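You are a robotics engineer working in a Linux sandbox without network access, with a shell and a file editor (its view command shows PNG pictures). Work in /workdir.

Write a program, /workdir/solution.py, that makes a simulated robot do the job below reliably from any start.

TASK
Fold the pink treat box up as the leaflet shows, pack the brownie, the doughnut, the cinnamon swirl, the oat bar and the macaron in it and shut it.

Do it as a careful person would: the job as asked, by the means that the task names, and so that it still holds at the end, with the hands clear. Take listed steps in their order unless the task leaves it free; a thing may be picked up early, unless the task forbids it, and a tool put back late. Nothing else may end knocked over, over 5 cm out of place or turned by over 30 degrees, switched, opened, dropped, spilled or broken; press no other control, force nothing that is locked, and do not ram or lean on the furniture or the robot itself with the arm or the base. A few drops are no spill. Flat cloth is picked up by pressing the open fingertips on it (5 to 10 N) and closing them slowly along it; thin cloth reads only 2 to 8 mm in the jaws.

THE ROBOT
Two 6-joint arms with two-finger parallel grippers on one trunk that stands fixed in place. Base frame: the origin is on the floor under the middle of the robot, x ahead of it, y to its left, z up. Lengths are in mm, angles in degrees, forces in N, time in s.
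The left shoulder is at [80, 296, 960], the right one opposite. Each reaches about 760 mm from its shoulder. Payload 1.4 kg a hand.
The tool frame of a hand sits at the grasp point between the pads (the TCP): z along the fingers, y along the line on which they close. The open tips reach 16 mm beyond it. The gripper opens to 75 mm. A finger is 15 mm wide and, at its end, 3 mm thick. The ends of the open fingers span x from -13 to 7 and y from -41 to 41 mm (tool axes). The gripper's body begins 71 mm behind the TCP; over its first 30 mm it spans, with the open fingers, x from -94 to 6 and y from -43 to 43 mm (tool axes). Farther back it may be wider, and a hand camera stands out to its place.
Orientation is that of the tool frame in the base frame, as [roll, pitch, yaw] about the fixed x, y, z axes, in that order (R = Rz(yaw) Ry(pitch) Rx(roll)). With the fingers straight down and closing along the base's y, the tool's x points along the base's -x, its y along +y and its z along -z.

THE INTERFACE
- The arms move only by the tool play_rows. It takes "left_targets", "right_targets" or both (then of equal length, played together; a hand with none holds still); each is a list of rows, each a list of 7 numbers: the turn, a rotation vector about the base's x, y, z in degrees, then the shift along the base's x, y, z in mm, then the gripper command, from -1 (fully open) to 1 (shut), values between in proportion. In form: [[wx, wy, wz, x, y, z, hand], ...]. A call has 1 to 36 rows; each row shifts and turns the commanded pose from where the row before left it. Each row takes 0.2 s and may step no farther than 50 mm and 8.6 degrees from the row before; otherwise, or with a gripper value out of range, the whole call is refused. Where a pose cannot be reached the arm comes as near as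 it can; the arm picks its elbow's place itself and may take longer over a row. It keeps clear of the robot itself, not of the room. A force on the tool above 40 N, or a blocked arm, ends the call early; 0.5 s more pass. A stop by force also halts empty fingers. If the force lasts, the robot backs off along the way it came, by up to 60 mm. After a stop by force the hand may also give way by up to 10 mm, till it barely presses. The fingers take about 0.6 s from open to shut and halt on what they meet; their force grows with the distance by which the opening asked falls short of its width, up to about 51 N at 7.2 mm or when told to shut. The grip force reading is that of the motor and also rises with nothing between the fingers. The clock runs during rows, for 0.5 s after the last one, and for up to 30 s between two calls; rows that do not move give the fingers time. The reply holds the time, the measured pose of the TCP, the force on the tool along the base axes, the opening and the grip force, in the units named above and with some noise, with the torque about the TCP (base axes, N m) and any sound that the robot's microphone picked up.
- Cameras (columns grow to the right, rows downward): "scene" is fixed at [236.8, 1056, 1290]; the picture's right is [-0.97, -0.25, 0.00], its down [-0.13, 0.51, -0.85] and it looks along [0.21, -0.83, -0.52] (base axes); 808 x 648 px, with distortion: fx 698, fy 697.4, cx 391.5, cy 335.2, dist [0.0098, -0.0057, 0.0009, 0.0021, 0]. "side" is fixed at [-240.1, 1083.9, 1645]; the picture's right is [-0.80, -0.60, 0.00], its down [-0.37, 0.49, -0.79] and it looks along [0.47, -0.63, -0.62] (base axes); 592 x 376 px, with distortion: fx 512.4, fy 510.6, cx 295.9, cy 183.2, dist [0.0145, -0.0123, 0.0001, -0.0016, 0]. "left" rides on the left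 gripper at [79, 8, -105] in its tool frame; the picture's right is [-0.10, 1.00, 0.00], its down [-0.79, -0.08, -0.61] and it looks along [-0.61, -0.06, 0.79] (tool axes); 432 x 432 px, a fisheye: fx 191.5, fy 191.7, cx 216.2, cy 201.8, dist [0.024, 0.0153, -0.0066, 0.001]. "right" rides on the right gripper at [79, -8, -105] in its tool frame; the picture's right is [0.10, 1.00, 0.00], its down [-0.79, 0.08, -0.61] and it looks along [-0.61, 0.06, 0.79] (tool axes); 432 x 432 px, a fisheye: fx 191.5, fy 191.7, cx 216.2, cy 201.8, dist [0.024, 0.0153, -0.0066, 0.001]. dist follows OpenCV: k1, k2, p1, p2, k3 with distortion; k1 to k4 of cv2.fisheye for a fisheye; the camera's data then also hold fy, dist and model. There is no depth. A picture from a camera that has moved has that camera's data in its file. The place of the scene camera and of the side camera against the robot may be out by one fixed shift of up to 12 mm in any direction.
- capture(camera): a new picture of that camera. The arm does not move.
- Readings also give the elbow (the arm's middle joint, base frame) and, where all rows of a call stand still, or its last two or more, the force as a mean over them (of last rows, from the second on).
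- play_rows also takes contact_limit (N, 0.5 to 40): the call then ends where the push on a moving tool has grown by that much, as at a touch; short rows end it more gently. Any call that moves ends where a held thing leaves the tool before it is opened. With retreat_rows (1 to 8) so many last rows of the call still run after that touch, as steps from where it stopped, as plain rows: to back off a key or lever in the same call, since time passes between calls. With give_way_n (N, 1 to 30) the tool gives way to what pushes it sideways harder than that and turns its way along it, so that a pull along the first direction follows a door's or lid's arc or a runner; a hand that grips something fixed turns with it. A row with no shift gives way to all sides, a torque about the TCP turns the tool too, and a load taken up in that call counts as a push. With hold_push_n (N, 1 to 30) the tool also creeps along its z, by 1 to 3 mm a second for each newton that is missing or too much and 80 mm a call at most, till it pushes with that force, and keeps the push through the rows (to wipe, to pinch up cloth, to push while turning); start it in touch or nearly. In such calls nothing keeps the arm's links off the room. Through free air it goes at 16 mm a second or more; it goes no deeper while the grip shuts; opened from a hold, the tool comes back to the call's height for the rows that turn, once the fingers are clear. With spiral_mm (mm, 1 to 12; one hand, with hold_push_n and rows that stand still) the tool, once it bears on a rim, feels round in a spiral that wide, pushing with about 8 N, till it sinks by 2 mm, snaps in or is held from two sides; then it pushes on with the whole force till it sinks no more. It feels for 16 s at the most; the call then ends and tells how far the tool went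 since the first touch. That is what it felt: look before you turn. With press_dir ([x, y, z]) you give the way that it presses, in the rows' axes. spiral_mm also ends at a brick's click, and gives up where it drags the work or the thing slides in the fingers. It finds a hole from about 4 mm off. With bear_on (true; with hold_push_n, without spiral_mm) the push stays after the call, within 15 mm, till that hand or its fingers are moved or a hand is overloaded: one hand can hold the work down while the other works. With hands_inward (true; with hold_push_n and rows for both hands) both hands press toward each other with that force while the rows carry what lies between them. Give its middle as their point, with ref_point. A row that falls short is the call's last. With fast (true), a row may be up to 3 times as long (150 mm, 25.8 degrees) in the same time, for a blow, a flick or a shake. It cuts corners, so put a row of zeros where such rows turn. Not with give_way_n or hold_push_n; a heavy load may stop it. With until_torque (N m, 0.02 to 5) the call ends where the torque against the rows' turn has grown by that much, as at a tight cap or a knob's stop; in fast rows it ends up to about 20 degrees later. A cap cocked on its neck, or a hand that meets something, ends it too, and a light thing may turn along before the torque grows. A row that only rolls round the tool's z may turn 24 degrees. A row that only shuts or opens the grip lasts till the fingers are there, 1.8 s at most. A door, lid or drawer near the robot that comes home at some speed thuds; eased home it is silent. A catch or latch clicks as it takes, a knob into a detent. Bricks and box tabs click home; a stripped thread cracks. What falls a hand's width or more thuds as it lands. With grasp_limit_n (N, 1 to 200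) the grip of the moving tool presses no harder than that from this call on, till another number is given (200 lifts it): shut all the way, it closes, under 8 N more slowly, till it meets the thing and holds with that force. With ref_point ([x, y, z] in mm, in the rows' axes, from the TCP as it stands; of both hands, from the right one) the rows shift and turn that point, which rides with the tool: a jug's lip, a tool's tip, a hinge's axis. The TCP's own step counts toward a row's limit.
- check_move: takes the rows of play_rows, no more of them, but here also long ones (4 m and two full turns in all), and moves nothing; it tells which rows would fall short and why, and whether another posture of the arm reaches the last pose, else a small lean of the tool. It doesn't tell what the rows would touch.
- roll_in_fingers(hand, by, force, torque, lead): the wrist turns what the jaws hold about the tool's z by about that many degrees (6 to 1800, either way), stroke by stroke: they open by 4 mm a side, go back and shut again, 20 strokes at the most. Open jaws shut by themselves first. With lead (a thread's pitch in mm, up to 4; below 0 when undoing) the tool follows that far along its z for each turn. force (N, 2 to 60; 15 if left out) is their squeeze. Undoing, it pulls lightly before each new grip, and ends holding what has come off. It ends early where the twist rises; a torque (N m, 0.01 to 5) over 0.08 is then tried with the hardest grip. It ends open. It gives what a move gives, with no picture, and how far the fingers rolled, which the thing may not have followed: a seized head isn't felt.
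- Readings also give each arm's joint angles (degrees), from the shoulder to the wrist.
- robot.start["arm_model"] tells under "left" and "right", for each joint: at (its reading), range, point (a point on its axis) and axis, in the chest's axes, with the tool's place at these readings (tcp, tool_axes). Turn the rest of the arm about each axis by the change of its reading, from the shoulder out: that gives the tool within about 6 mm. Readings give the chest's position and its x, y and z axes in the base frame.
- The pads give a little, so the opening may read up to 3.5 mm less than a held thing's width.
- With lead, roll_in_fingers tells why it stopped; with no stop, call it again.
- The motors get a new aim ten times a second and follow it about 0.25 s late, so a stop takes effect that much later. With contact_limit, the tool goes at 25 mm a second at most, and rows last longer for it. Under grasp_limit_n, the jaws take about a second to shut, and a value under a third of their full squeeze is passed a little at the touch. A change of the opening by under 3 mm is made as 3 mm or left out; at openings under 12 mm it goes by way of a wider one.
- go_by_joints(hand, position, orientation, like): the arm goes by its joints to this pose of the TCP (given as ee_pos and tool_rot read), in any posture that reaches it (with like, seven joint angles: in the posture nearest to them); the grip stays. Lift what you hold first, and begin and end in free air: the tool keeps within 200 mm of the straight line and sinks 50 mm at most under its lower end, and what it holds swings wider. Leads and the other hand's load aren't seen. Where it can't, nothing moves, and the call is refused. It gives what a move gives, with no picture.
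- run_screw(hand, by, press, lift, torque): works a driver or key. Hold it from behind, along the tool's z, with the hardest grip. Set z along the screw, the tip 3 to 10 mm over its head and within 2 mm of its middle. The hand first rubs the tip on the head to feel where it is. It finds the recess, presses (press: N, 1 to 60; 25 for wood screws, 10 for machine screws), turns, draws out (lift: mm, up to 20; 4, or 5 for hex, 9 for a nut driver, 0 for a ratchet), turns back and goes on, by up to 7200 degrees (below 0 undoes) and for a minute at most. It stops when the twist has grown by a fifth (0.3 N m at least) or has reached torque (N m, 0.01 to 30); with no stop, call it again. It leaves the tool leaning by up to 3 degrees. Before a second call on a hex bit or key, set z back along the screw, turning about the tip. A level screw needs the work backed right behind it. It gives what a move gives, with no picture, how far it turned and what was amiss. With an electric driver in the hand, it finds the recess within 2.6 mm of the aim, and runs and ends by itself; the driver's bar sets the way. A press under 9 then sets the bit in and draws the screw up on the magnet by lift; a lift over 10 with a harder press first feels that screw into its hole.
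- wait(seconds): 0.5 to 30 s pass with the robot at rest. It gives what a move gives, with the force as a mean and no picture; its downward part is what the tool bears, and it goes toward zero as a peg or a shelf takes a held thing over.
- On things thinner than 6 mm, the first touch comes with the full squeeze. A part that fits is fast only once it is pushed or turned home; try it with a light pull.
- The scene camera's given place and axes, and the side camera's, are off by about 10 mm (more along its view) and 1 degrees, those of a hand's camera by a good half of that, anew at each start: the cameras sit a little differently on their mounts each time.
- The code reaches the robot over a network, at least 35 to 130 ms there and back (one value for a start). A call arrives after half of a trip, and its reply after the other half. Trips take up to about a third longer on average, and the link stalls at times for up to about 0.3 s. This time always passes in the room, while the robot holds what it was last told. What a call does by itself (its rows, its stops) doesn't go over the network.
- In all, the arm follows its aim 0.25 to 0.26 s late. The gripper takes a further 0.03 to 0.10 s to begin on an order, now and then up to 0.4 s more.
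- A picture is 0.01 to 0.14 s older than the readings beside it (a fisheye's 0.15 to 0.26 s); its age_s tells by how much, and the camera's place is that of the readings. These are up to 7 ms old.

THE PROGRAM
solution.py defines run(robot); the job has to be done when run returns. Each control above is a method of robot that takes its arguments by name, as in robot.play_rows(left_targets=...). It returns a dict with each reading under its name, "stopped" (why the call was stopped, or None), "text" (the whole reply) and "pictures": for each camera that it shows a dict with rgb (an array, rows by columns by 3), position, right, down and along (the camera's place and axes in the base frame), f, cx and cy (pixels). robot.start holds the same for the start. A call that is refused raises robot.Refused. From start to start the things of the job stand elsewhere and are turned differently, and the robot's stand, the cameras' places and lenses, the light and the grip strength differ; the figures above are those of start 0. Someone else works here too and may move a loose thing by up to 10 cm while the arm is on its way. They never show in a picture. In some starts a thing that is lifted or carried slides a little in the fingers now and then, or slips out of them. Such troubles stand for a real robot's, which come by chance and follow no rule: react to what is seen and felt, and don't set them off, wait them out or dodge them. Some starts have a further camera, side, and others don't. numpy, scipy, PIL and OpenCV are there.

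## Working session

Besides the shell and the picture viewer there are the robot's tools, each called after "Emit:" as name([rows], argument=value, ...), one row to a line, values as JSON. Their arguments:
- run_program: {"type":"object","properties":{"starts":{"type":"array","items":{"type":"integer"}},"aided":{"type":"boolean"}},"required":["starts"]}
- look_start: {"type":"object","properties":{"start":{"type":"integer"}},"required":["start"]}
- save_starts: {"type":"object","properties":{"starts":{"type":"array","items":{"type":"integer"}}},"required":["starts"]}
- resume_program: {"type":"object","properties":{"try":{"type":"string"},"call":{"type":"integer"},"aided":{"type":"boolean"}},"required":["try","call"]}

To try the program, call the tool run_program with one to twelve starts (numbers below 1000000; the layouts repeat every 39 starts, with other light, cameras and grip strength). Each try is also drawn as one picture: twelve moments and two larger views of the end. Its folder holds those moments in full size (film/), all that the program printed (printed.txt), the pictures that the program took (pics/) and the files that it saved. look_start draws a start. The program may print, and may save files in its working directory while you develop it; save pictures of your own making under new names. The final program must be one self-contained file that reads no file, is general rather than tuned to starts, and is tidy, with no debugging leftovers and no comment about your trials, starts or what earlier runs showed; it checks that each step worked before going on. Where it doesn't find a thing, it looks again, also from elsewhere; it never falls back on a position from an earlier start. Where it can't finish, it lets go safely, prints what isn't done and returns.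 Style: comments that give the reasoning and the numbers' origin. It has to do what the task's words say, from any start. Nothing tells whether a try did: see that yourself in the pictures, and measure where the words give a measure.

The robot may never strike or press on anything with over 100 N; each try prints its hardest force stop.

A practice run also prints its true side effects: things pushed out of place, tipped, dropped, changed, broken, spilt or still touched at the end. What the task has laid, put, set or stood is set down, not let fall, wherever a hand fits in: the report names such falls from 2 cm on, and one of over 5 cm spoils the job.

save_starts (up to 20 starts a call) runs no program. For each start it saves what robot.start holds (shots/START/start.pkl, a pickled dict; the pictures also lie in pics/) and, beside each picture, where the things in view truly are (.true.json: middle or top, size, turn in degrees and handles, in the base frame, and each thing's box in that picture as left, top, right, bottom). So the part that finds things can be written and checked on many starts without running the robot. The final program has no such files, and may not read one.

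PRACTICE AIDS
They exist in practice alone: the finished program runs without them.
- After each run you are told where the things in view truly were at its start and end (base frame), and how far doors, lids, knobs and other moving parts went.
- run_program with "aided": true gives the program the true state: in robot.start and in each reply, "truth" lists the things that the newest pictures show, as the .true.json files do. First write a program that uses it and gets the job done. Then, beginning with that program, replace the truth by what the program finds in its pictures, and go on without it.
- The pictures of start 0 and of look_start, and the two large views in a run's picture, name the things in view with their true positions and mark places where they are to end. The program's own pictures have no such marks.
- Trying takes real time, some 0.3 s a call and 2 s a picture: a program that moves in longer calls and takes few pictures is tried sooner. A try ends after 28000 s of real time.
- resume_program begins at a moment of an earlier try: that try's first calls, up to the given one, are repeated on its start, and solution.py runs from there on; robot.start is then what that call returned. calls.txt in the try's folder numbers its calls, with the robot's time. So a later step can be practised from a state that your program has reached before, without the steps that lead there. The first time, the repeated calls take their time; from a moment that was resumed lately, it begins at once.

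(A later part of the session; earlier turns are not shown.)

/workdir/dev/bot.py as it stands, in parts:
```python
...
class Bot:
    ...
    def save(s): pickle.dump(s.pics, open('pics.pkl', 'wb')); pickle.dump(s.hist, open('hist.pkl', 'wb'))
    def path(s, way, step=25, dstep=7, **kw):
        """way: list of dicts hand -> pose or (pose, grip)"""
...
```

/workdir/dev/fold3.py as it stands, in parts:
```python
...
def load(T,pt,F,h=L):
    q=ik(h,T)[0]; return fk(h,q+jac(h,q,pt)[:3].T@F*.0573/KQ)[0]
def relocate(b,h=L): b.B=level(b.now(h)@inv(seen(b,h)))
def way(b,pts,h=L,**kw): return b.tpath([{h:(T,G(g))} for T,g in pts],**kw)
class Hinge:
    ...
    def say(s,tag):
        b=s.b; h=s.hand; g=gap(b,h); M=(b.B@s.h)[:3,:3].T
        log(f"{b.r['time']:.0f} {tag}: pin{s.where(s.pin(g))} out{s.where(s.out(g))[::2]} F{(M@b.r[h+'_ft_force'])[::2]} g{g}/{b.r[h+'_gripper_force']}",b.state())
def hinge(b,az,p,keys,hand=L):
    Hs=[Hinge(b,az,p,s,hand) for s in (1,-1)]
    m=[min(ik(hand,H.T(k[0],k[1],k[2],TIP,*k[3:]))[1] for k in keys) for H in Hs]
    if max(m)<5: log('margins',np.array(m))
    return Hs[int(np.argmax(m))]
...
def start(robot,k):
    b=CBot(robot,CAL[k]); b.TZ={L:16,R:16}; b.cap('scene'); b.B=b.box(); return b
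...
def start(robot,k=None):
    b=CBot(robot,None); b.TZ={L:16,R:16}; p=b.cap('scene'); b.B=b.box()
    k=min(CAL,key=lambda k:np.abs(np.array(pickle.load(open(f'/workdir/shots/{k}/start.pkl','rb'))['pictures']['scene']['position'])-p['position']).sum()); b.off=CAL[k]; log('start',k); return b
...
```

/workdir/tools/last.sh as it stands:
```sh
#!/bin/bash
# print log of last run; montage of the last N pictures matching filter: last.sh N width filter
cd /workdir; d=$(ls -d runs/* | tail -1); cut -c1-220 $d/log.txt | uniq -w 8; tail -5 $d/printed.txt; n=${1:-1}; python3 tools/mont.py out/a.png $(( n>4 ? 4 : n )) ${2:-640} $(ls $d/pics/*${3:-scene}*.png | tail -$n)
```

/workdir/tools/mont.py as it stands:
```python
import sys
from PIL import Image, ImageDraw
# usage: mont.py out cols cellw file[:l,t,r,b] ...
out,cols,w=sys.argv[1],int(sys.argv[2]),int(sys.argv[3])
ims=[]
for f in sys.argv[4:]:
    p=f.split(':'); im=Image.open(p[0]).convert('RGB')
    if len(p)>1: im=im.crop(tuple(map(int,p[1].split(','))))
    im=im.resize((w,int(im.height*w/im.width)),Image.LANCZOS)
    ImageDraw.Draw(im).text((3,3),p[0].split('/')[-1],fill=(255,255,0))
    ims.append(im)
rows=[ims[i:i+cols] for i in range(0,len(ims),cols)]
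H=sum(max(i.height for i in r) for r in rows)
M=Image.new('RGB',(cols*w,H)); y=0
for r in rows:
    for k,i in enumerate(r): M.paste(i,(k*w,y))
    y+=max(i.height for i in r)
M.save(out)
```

Emit:
resume_program(try="061_start33", call=157, aided=true)

```text
start 33: the program ran to its end; ended at 360 s after 16 calls; force stops 0; side effects: treat box front is still touched; treat box inner is still touched; picture: runs/063_start33/film.png
truly, at the start (base frame, mm): pink treat box middle [400.0, 278.0, 741.0], turned 7.0 degrees; brownie middle [222.0, -67.0, 766.0], turned -76.0 degrees; pink treat box inside top [400.0, 280.0, 743.0], turned 7.0 degrees; doughnut middle [305.0, -51.0, 763.0], turned -80.0 degrees; cinnamon swirl middle [389.0, -36.0, 763.0], turned -40.0 degrees; oat bar middle [263.0, -164.0, 763.0], turned 7.0 degrees; macaron middle [381.0, -142.0, 764.0], turned -80.0 degrees; pink treat box left front ear middle [292.0, 158.0, 741.0], turned to -0.0 degrees (shut 90.0, open 0.0); pink treat box wall top middle [418.0, 143.0, 741.0], turned to -0.0 degrees (shut 90.0, open 0.0); pink treat box front wall middle [414.0, 173.0, 741.0], turned to -0.0 degrees (shut 90.0, open 0.0); pink treat box inner wall middle [421.0, 114.0, 741.0], turned to -0.0 degrees (shut 90.0, open 0.0); pink treat box left side middle [278.0, 262.0, 741.0], turned to 0.0 degrees (shut 90.0, open 0.0); serving board middle [313.0, -106.0, 746.0], turned -80.0 degrees; pink treat box right front ear middle [536.0, 189.0, 741.0], turned to -0.0 degrees (shut 90.0, open 0.0); pink treat box left back ear middle [265.0, 366.0, 741.0], turned to 0.0 degrees (shut 90.0, open 0.0); pink treat box back wall middle [387.0, 383.0, 741.0], turned to -0.0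 degrees (shut 90.0, open 0.0)
truly, at the end (base frame, mm): pink treat box middle [416.0, 305.0, 742.0], turned -1.0 degrees; brownie middle [222.0, -67.0, 766.0], turned -76.0 degrees; pink treat box inside top [416.0, 307.0, 744.0], turned -1.0 degrees; doughnut middle [305.0, -51.0, 763.0], turned -80.0 degrees; cinnamon swirl middle [389.0, -36.0, 763.0], turned -40.0 degrees; oat bar middle [263.0, -164.0, 763.0], turned 7.0 degrees; macaron middle [381.0, -142.0, 764.0], turned -80.0 degrees; pink treat box left front ear middle [346.0, 231.0, 770.0], turned to 89.6 degrees (shut 90.0, open 0.0); pink treat box inner wall middle [414.0, 237.0, 774.0], turned to 108.9 degrees (shut 90.0, open 0.0); pink treat box front wall middle [414.0, 226.0, 769.0], turned to 89.3 degrees (shut 90.0, open 0.0); pink treat box wall top middle [414.0, 229.0, 797.0], turned to 58.3 degrees (shut 90.0, open 0.0); pink treat box left side middle [318.0, 307.0, 769.0], turned to 87.8 degrees (shut 90.0, open 0.0); pink treat box left back ear middle [349.0, 385.0, 769.0], turned to 84.2 degrees (shut 90.0, open 0.0); pink treat box right side middle [513.0, 303.0, 769.0], turned to 87.8 degrees (shut 90.0, open 0.0); pink treat box back wall middle [418.0, 411.0, 742.0], turned to 0.4 degrees (shut 90.0, open 0.0); pink treat box right back ear middle [486.0, 380.0, 769.0], turned to 88.1 degrees (shut 90.0, open 0.0)
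truly, parts that move: pink treat box left front ear turns from 90 (shut) to 0 (open) degrees: -0 at the start, -0 to 90 on the way, 89.6 at the end; pink treat box wall top turns from 90 (shut) to 0 (open) degrees: -0 at the start, -0 to 73.9 on the way, 58.3 at the end; pink treat box front wall turns from 90 (shut) to 0 (open) degrees: -0 at the start, -0 to 90.5 on the way, 89.3 at the end; pink treat box inner wall turns from 90 (shut) to 0 (open) degrees: -0 at the start, -0 to 120.7 on the way, 108.9 at the end; pink treat box left side turns from 90 (shut) to 0 (open) degrees: 0 at the start, 0 to 88.5 on the way, 87.8 at the end; pink treat box right front ear turns from 90 (shut) to 0 (open) degrees: -0 at the start, -0 to 90 on the way, 89.6 at the end; pink treat box left back ear turns from 90 (shut) to 0 (open) degrees: 0 at the start, 0 to 84.2 on the way, 84.2 at the end; pink treat box back wall turns from 90 (shut) to 0 (open) degrees: -0 at the start, -0.4 to 0.6 on the way, 0.4 at the end
```

```bash
cd /workdir && tools/last.sh 2 800
```

```text
start 33
334 now: pin[-9.7 -5.9  9.2] out[2.3 8.7] F[0.2 1.7] g11.1/4.4 box 408,307,744,-1,t1 FW=90 WT=56 IW=121 LFE=90 RFE=90 LBE=84 LS=88 RS=88
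336 cant -16 [0.06, -0.05, 0.05]: pin[-10.1   1.8  11.3] out[ 1.8 11.2] F[-0.1  0.2] g10.9/3.6 box 415,308,745,-1,t1 FW=90 WT=57 IW=121 LFE=90 RFE=90 LBE=84 LS=88 RS=88 BW=1
338 cant -18 [-0.02, -0.99, -0.01]: pin[-10.3   1.3  11.6] out[ 1.6 11.6] F[0.2 7.2] g10.9/2.6 box 415,308,746,-1,t2 FW=90 WT=57 IW=120 LFE=90 RFE=90 LBE=84 LS=88 RS=88 BW=1
339 cant -19 [0.01, -1.53, -0.02]: pin[-10.4  -1.   13.5] out[ 1.3 13.4] F[ 0.2 11.4] g10.7/1.7 box 416,309,743,-1,t1 FW=90 WT=58 IW=120 LFE=90 RFE=90 LBE=84 LS=88 RS=88
340 cant -20 [0.02, -2.07, -0.02]: pin[-10.6  -2.5  15.2] out[ 0.9 15.1] F[ 0.5 19.7] g10.5/0.0 box 416,309,742,-1,t0 FW=90 WT=60 IW=118 LFE=90 RFE=90 LBE=84 LS=88 RS=88
342 cant -21 [0.0, -2.5, 0.05]: pin[-10.7  -3.1  15.9] out[ 0.8 15.8] F[ 0.9 22.3] g10.5/0.6 box 416,309,742,-1,t0 FW=90 WT=69 IW=109 LFE=90 RFE=90 LBE=84 LS=88 RS=88
STOP stopped in row 8 (left hand): the arm was blocked; the commanded pose is now the
344 squeeze 6: pin[-9.6 -3.1 19.1] out[ 0.  19.1] F[0.7 3.7] g8.6/31.1 box 417,309,742,-1,t0 FW=90 WT=74 IW=107 LFE=90 RFE=90 LBE=84 LS=88 RS=88
347 squeeze 12: pin[-9.3 -4.3 15.1] out[ 0.3 15.1] F[ 0.3 25.3] g8.6/30.9 box 417,309,742,-1,t0 FW=90 WT=74 IW=106 LFE=90 RFE=90 LBE=84 LS=88 RS=88
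349 squeeze 20: pin[-9.3 -4.3 15.1] out[ 0.3 15.1] F[-0.9 25.1] g8.6/31.2 box 417,309,742,-1,t0 FW=90 WT=74 IW=106 LFE=90 RFE=90 LBE=84 LS=88 RS=88
351 squeeze 35: pin[-9.3 -4.3 15.1] out[ 0.3 15.1] F[ 0.2 25.2] g8.6/31.4 box 417,309,742,-1,t0 FW=90 WT=74 IW=106 LFE=90 RFE=90 LBE=84 LS=88 RS=88
355 held: pin[-9.3 -4.4 15.2] out[ 0.3 15.1] F[ 0.  26.2] g8.6/31.4 box 417,309,742,-1,t0 FW=90 WT=74 IW=106 LFE=90 RFE=90 LBE=84 LS=88 RS=88
358 loose: pin[-12.   -3.1  19.4] out[ 2.7 19.2] F[0.  3.2] g13.7/0.1 box 417,308,742,-1,t0 FW=90 WT=71 IW=108 LFE=90 RFE=90 LBE=84 LS=88 RS=88
360 open: pin[-14.7  -1.2  11. ] out[ 6.5 11.1] F[ 0.6 -1.2] g20.2/1.3 box 416,305,742,-1,t0 FW=89 WT=58 IW=109 LFE=90 RFE=90 LBE=84 LS=88 RS=88
```

```bash
cd /workdir
ls runs/063_start33/pics runs/063_start33/film; python3 tools/mont.py out/a.png 2 800 $(ls runs/063_start33/pics/*scene*.png | tail -2) runs/063_start33/pics/*left*.png runs/063_start33/film/11*
```

```text
runs/063_start33/film:
00_334s.png
01_334s.png
02_334s.png
03_334s.png
04_335s.png
05_335s.png
06_351s.png
07_351s.png
08_360s.png
09_360s.png
10_360s.png
11_360s.png

runs/063_start33/pics:
200_scene.json
200_scene.png
201_scene.json
201_scene.png
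202_left.json
202_left.png
212_scene.json
212_scene.png
216_scene.json
216_scene.png
```

View /workdir/out/a.png

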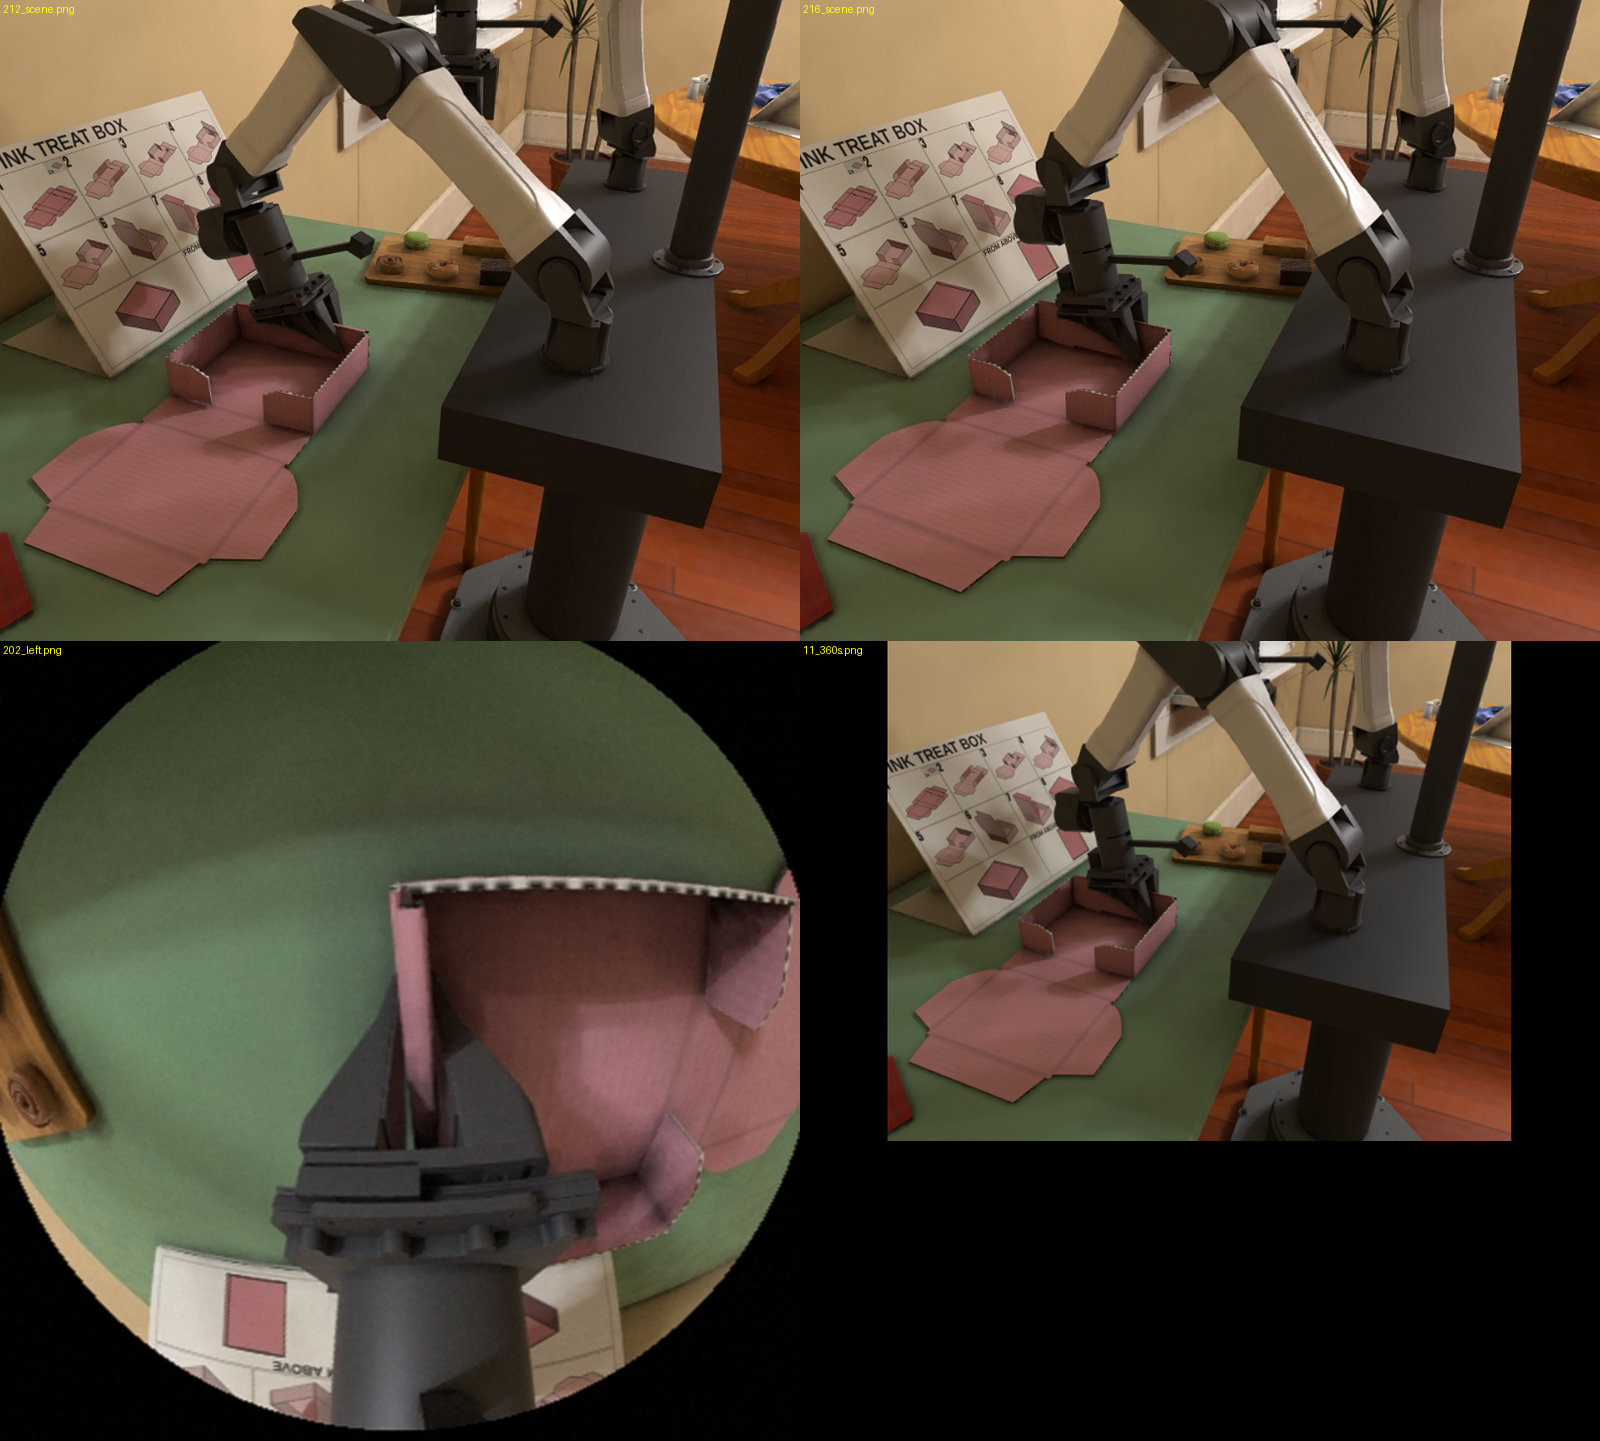

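```bash
cd /workdir
cat > solution.py <<'E'
import sys; sys.path.insert(0,'/workdir/dev')
from fold3 import *
def run(robot):
    b=start(robot); relocate(b)
    H=hinge(b,-90,(-53,-79),[(0,0,100),(0,0,15,-25)]); H.say('now')
    P=V(-95,0,-60); M=(b.B@H.h)[:3,:3]
    def T(f,fu=0,phi=0): return load(load(H.T(phi,-3,11-.2*f,TIP,-16),P,V(0,0,-f)),TIP,M@V(fu,0,0))
    for f in (0,8,16,22): way(b,[(T(f),11)]*4,step=6,dstep=4); H.say(f'f {f}')
    for fu in (2,4,6): way(b,[(T(22,fu),11)]*8,step=6,dstep=4); H.say(f'fu {fu}')
    for i in range(2): way(b,[(T(22,6),11)]*25,step=6,dstep=4); H.say(f'hold')
    for fu in (3,0,3,0): way(b,[(T(24,fu),11)]*8,step=6,dstep=4); H.say(f'24 fu {fu}')
    for f in (26,28,30,32): way(b,[(T(f,3),11)]*8,step=6,dstep=4); H.say(f'f {f}')
    b.cap('scene')
    way(b,[(H.T(0,-3,15,TIP,-10),11)]+[(H.T(0,-3,15,TIP,-10),20)]*3); H.say('open'); b.cap('scene'); b.save()
E
```

```text
(no output)
```

Emit:
resume_program(try="061_start33", call=157, aided=true)

```text
start 33: the program ran to its end; ended at 379 s after 22 calls; force stops 0; side effects: none; picture: runs/064_start33/film.png
truly, at the start (base frame, mm): pink treat box middle [400.0, 278.0, 741.0], turned 7.0 degrees; brownie middle [222.0, -67.0, 766.0], turned -76.0 degrees; pink treat box inside top [400.0, 280.0, 743.0], turned 7.0 degrees; doughnut middle [305.0, -51.0, 763.0], turned -80.0 degrees; cinnamon swirl middle [389.0, -36.0, 763.0], turned -40.0 degrees; oat bar middle [263.0, -164.0, 763.0], turned 7.0 degrees; macaron middle [381.0, -142.0, 764.0], turned -80.0 degrees; pink treat box left front ear middle [292.0, 158.0, 741.0], turned to -0.0 degrees (shut 90.0, open 0.0); pink treat box wall top middle [418.0, 143.0, 741.0], turned to -0.0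 degrees (shut 90.0, open 0.0); pink treat box front wall middle [414.0, 173.0, 741.0], turned to -0.0 degrees (shut 90.0, open 0.0); pink treat box inner wall middle [421.0, 114.0, 741.0], turned to -0.0 degrees (shut 90.0, open 0.0); pink treat box left side middle [278.0, 262.0, 741.0], turned to 0.0 degrees (shut 90.0, open 0.0); serving board middle [313.0, -106.0, 746.0], turned -80.0 degrees; pink treat box right front ear middle [536.0, 189.0, 741.0], turned to -0.0 degrees (shut 90.0, open 0.0); pink treat box left back ear middle [265.0, 366.0, 741.0], turned to 0.0 degrees (shut 90.0, open 0.0); pink treat box back wall middle [387.0, 383.0, 741.0], turned to -0.0 degrees (shut 90.0, open 0.0)
truly, at the end (base frame, mm): pink treat box middle [410.0, 308.0, 742.0], turned -1.0 degrees; brownie middle [222.0, -67.0, 766.0], turned -76.0 degrees; pink treat box inside top [410.0, 310.0, 743.0], turned -1.0 degrees; doughnut middle [305.0, -51.0, 763.0], turned -80.0 degrees; cinnamon swirl middle [389.0, -36.0, 763.0], turned -40.0 degrees; oat bar middle [263.0, -164.0, 763.0], turned 7.0 degrees; macaron middle [381.0, -142.0, 764.0], turned -80.0 degrees; pink treat box left front ear middle [341.0, 233.0, 769.0], turned to 89.6 degrees (shut 90.0, open 0.0); pink treat box inner wall middle [409.0, 236.0, 770.0], turned to 99.4 degrees (shut 90.0, open 0.0); pink treat box front wall middle [409.0, 229.0, 768.0], turned to 89.6 degrees (shut 90.0, open 0.0); pink treat box wall top middle [409.0, 232.0, 795.0], turned to 79.7 degrees (shut 90.0, open 0.0); pink treat box left side middle [313.0, 310.0, 768.0], turned to 88.8 degrees (shut 90.0, open 0.0); pink treat box left back ear middle [344.0, 388.0, 769.0], turned to 84.2 degrees (shut 90.0, open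 0.0); pink treat box right side middle [507.0, 306.0, 768.0], turned to 88.8 degrees (shut 90.0, open 0.0); pink treat box back wall middle [412.0, 414.0, 742.0], turned to -0.0 degrees (shut 90.0, open 0.0); pink treat box right back ear middle [479.0, 383.0, 769.0], turned to 88.1 degrees (shut 90.0, open 0.0)
truly, parts that move: pink treat box left front ear turns from 90 (shut) to 0 (open) degrees: -0 at the start, -0 to 90 on the way, 89.6 at the end; pink treat box wall top turns from 90 (shut) to 0 (open) degrees: -0 at the start, -0 to 81 on the way, 79.7 at the end; pink treat box front wall turns from 90 (shut) to 0 (open) degrees: -0 at the start, -0 to 90.5 on the way, 89.6 at the end; pink treat box inner wall turns from 90 (shut) to 0 (open) degrees: -0 at the start, -0 to 120.7 on the way, 99.4 at the end; pink treat box left side turns from 90 (shut) to 0 (open) degrees: 0 at the start, 0 to 88.8 on the way, 88.8 at the end; pink treat box right front ear turns from 90 (shut) to 0 (open) degrees: -0 at the start, -0 to 90 on the way, 89.6 at the end; pink treat box left back ear turns from 90 (shut) to 0 (open) degrees: 0 at the start, 0 to 84.2 on the way, 84.2 at the end; pink treat box back wall turns from 90 (shut) to 0 (open) degrees: -0 at the start, -0.4 to 0.5 on the way, -0 at the end
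```

```bash
cd /workdir && tools/last.sh 2 800
```

```text
start 33
334 now: pin[-9.7 -5.9  9.2] out[2.4 8.7] F[0.2 1.7] g11.1/4.4 box 408,307,744,-1,t1 FW=90 WT=56 IW=121 LFE=90 RFE=90 LBE=84 LS=88 RS=88
336 f 0: pin[-10.2   1.1  10.4] out[ 1.7 10.3] F[-0.1 -0.1] g10.9/3.6 box 415,308,745,-1,t1 FW=90 WT=57 IW=121 LFE=90 RFE=90 LBE=84 LS=88 RS=88 BW=0
338 f 8: pin[-9.8 -0.2  7.6] out[2.1 7.5] F[0.  6.5] g10.9/3.1 box 414,309,743,-1,t1 FW=90 WT=57 IW=120 LFE=90 RFE=90 LBE=84 LS=88 RS=88
339 f 16: pin[-10.3  -1.5   6.7] out[1.4 6.7] F[-0.1 13.6] g10.7/1.9 box 414,309,742,-1,t0 FW=90 WT=58 IW=120 LFE=90 RFE=90 LBE=84 LS=88 RS=88
340 f 22: pin[-10.3  -2.9   5.8] out[1.2 5.7] F[-0.  20.2] g10.5/1.0 box 414,309,742,-1,t0 FW=90 WT=59 IW=119 LFE=90 RFE=90 LBE=84 LS=88 RS=88
342 fu 2: pin[-9.  -2.6  6.2] out[2.5 6.2] F[-0.7 20.5] g10.5/0.5 box 414,309,742,-1,t0 FW=90 WT=62 IW=117 LFE=90 RFE=90 LBE=84 LS=88 RS=88
345 fu 4: pin[-7.1 -3.4  6.1] out[4.4 6.1] F[-2.4 21.3] g10.5/0.1 box 414,309,742,-1,t0 FW=90 WT=65 IW=114 LFE=90 RFE=90 LBE=84 LS=88 RS=88
347 fu 6: pin[-4.6 -2.6  5.7] out[6.9 5.9] F[-2.9 19.3] g10.5/0.2 box 414,308,742,-1,t0 FW=90 WT=67 IW=113 LFE=90 RFE=90 LBE=84 LS=88 RS=88
352 hold: pin[-4.3 -2.5  5.5] out[7.2 5.7] F[-3.7 18.9] g10.5/0.1 box 413,308,742,0,t0 FW=90 WT=69 IW=111 LFE=90 RFE=90 LBE=84 LS=88 RS=88
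358 hold: pin[-4.1 -2.6  5.3] out[7.2 5.5] F[-3.8 18.9] g10.3/0.0 box 413,307,742,0,t0 FW=90 WT=71 IW=109 LFE=90 RFE=90 LBE=84 LS=88 RS=88
360 24 fu 3: pin[-5.7 -3.2  4.6] out[5.6 4.8] F[-2.  19.7] g10.3/0.0 box 413,307,742,0,t0 FW=90 WT=78 IW=102 LFE=90 RFE=90 LBE=84 LS=89 RS=89
363 24 fu 0: pin[-7.2 -3.6  4.7] out[4.3 4.7] F[-0.1 18.2] g10.5/0.1 box 413,307,742,0,t0 FW=90 WT=80 IW=100 LFE=90 RFE=90 LBE=84 LS=89 RS=89
  ! heard : click, click
365 24 fu 3: pin[-5.5 -2.5  4.6] out[5.8 4.8] F[-2.3 19. ] g10.3/0.0 box 413,307,742,0,t0 FW=90 WT=80 IW=99 LFE=90 RFE=90 LBE=84 LS=89 RS=89
368 24 fu 0: pin[-7.9 -3.7  3.9] out[3.6 4. ] F[-0.2 19.9] g10.5/0.9 box 413,307,742,0,t0 FW=90 WT=80 IW=99 LFE=90 RFE=90 LBE=84 LS=89 RS=89
370 f 26: pin[-5.5 -3.7  4.5] out[5.8 4.6] F[-2.  21.7] g10.3/0.1 box 413,307,742,0,t0 FW=90 WT=80 IW=99 LFE=90 RFE=90 LBE=84 LS=89 RS=89
372 f 28: pin[-5.6 -5.   3.8] out[5.7 3.9] F[-1.  23.4] g10.3/0.1 box 413,307,742,0,t0 FW=90 WT=81 IW=99 LFE=90 RFE=90 LBE=84 LS=89 RS=89
374 f 30: pin[-5.6 -5.   3.5] out[5.7 3.6] F[-1.2 23.7] g10.3/0.1 box 413,307,742,0,t0 FW=90 WT=81 IW=99 LFE=90 RFE=90 LBE=84 LS=89 RS=89
STOP stopped in row 8 (left hand): the arm was blocked (hand on something outside); t
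377 f 32: pin[-6.  -2.2  6.5] out[5.5 6.6] F[0.4 9.3] g10.5/0.2 box 413,307,742,0,t0 FW=90 WT=81 IW=99 LFE=90 RFE=90 LBE=84 LS=89 RS=89
379 open: pin[-13.7  -4.1  11.3] out[ 7.7 11.4] F[ 0.1 -0.5] g20.4/0.0 box 410,308,742,-1,t0 FW=90 WT=80 IW=99 LFE=90 RFE=90 LBE=84 LS=89 RS=89
```

```bash
cd /workdir && cp solution.py dev/exp_click.py && tail -2 runs/064_start33/calls.txt
cat tools/top.py tools/layouts.py; python3 tools/layouts.py 2>&1 | head -50
```

```text
178 378.6 s play_rows
179 378.6 s capture
import sys,pickle,json; sys.path.insert(0,'/workdir/dev')
from model import *
ims=[]
for s in map(int,sys.argv[2:]):
    st=pickle.load(open(f'shots/{s}/start.pkl','rb')); p=dict(st['pictures']['scene'])
    t={t['name']:t for f in ('scene','side','left','right') for t in json.load(open(f'shots/{s}/pics/000_{f}.true.json'))['things']}
    p['truth']=t; B=true_box(p); CB,m=fit_camera(p,inv(cam_pose(p))@B,{})
    im=rectify(p,CB@inv(B),0,950,-450,850,740,.3)
    px=lambda x,y:(int(x*.3),int((850-y)*.3))
    for h in MOUNT:
        cv2.circle(im,px(*MOUNT[h][:2]),4,(255,255,0),-1); cv2.circle(im,px(*MOUNT[h][:2]),int(490*.3),(255,255,0),1)
    cv2.circle(im,px(*MOUNT['right'][:2]),int(680*.3),(0,255,255),1)
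    for n in ('box leaflet','serving board'):
        if n in t:
            a=t[n]; T=pose(turn(EZ,a['yaw']),a['centre']); c=[app(T,V(i*a['size'][0]/2,j*a['size'][1]/2,0)) for i,j in((1,1),(1,-1),(-1,-1),(-1,1))]
            cv2.polylines(im,[np.array([px(*q[:2]) for q in c])],True,(255,255,255),1)
    cv2.putText(im,str(s),(5,20),0,.6,(255,255,255),2); ims.append(im)
while len(ims)%7: ims.append(ims[0]*0)
save(sys.argv[1],np.vstack([np.hstack(ims[i:i+7]) for i in range(0,len(ims),7)]))
import json,glob,sys
sys.path.insert(0,'/workdir/dev')
from model import *
def things(s):
    th={}
    for f in glob.glob(f'/workdir/shots/{s}/pics/*.true.json'):
        for t in json.load(open(f))['things']: th[t['name']]=t
    return th
if __name__=='__main__':
  OUT=np.concatenate([SAMPLES[n][0] for n in PANELS]); o=[]
  for s in range(39):
    th=things(s); bd=th.get('serving board')
    if not bd: o.append(f'{s}:?'); continue
    D=inv(pose(turn(EZ,bd['yaw']),bd['centre'])); r=[]
    for yaw in (-15,0,15):
        for y in range(400,-100,-5):
            P=np.abs(app(D@pose(turn(EZ,yaw),(390,y,740)),OUT)[:,:2])-np.array(bd['size'][:2])/2
            if np.linalg.norm(np.maximum(P,0),axis=1).min()<20: break
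        r.append(y+5)
    o.append(f"{s}:{r}")
  print(' '.join(o))
0:? 1:? 2:[190, 175, 180] 3:[210, 215, 205] 4:[295, 300, 310] 5:[165, 155, 165] 6:[240, 230, 230] 7:? 8:[230, 230, 215] 9:[190, 175, 190] 10:[80, 65, 80] 11:[200, 190, 195] 12:[115, 105, 115] 13:[225, 220, 230] 14:[210, 220, 225] 15:? 16:? 17:? 18:? 19:? 20:[185, 175, 175] 21:[140, 130, 135] 22:[140, 125, 135] 23:[150, 140, 140] 24:? 25:[155, 145, 145] 26:[125, 115, 130] 27:[170, 170, 180] 28:[80, 85, 80] 29:[185, 180, 190] 30:? 31:[150, 140, 140] 32:? 33:[240, 220, 230] 34:? 35:? 36:[140, 130, 135] 37:? 38:[75, 80, 90]
```

```bash
cd /workdir && python3 tools/top.py out/a.png $(seq 0 20) && python3 tools/top.py out/b.png $(seq 21 38)
```

```text
(no output)
```

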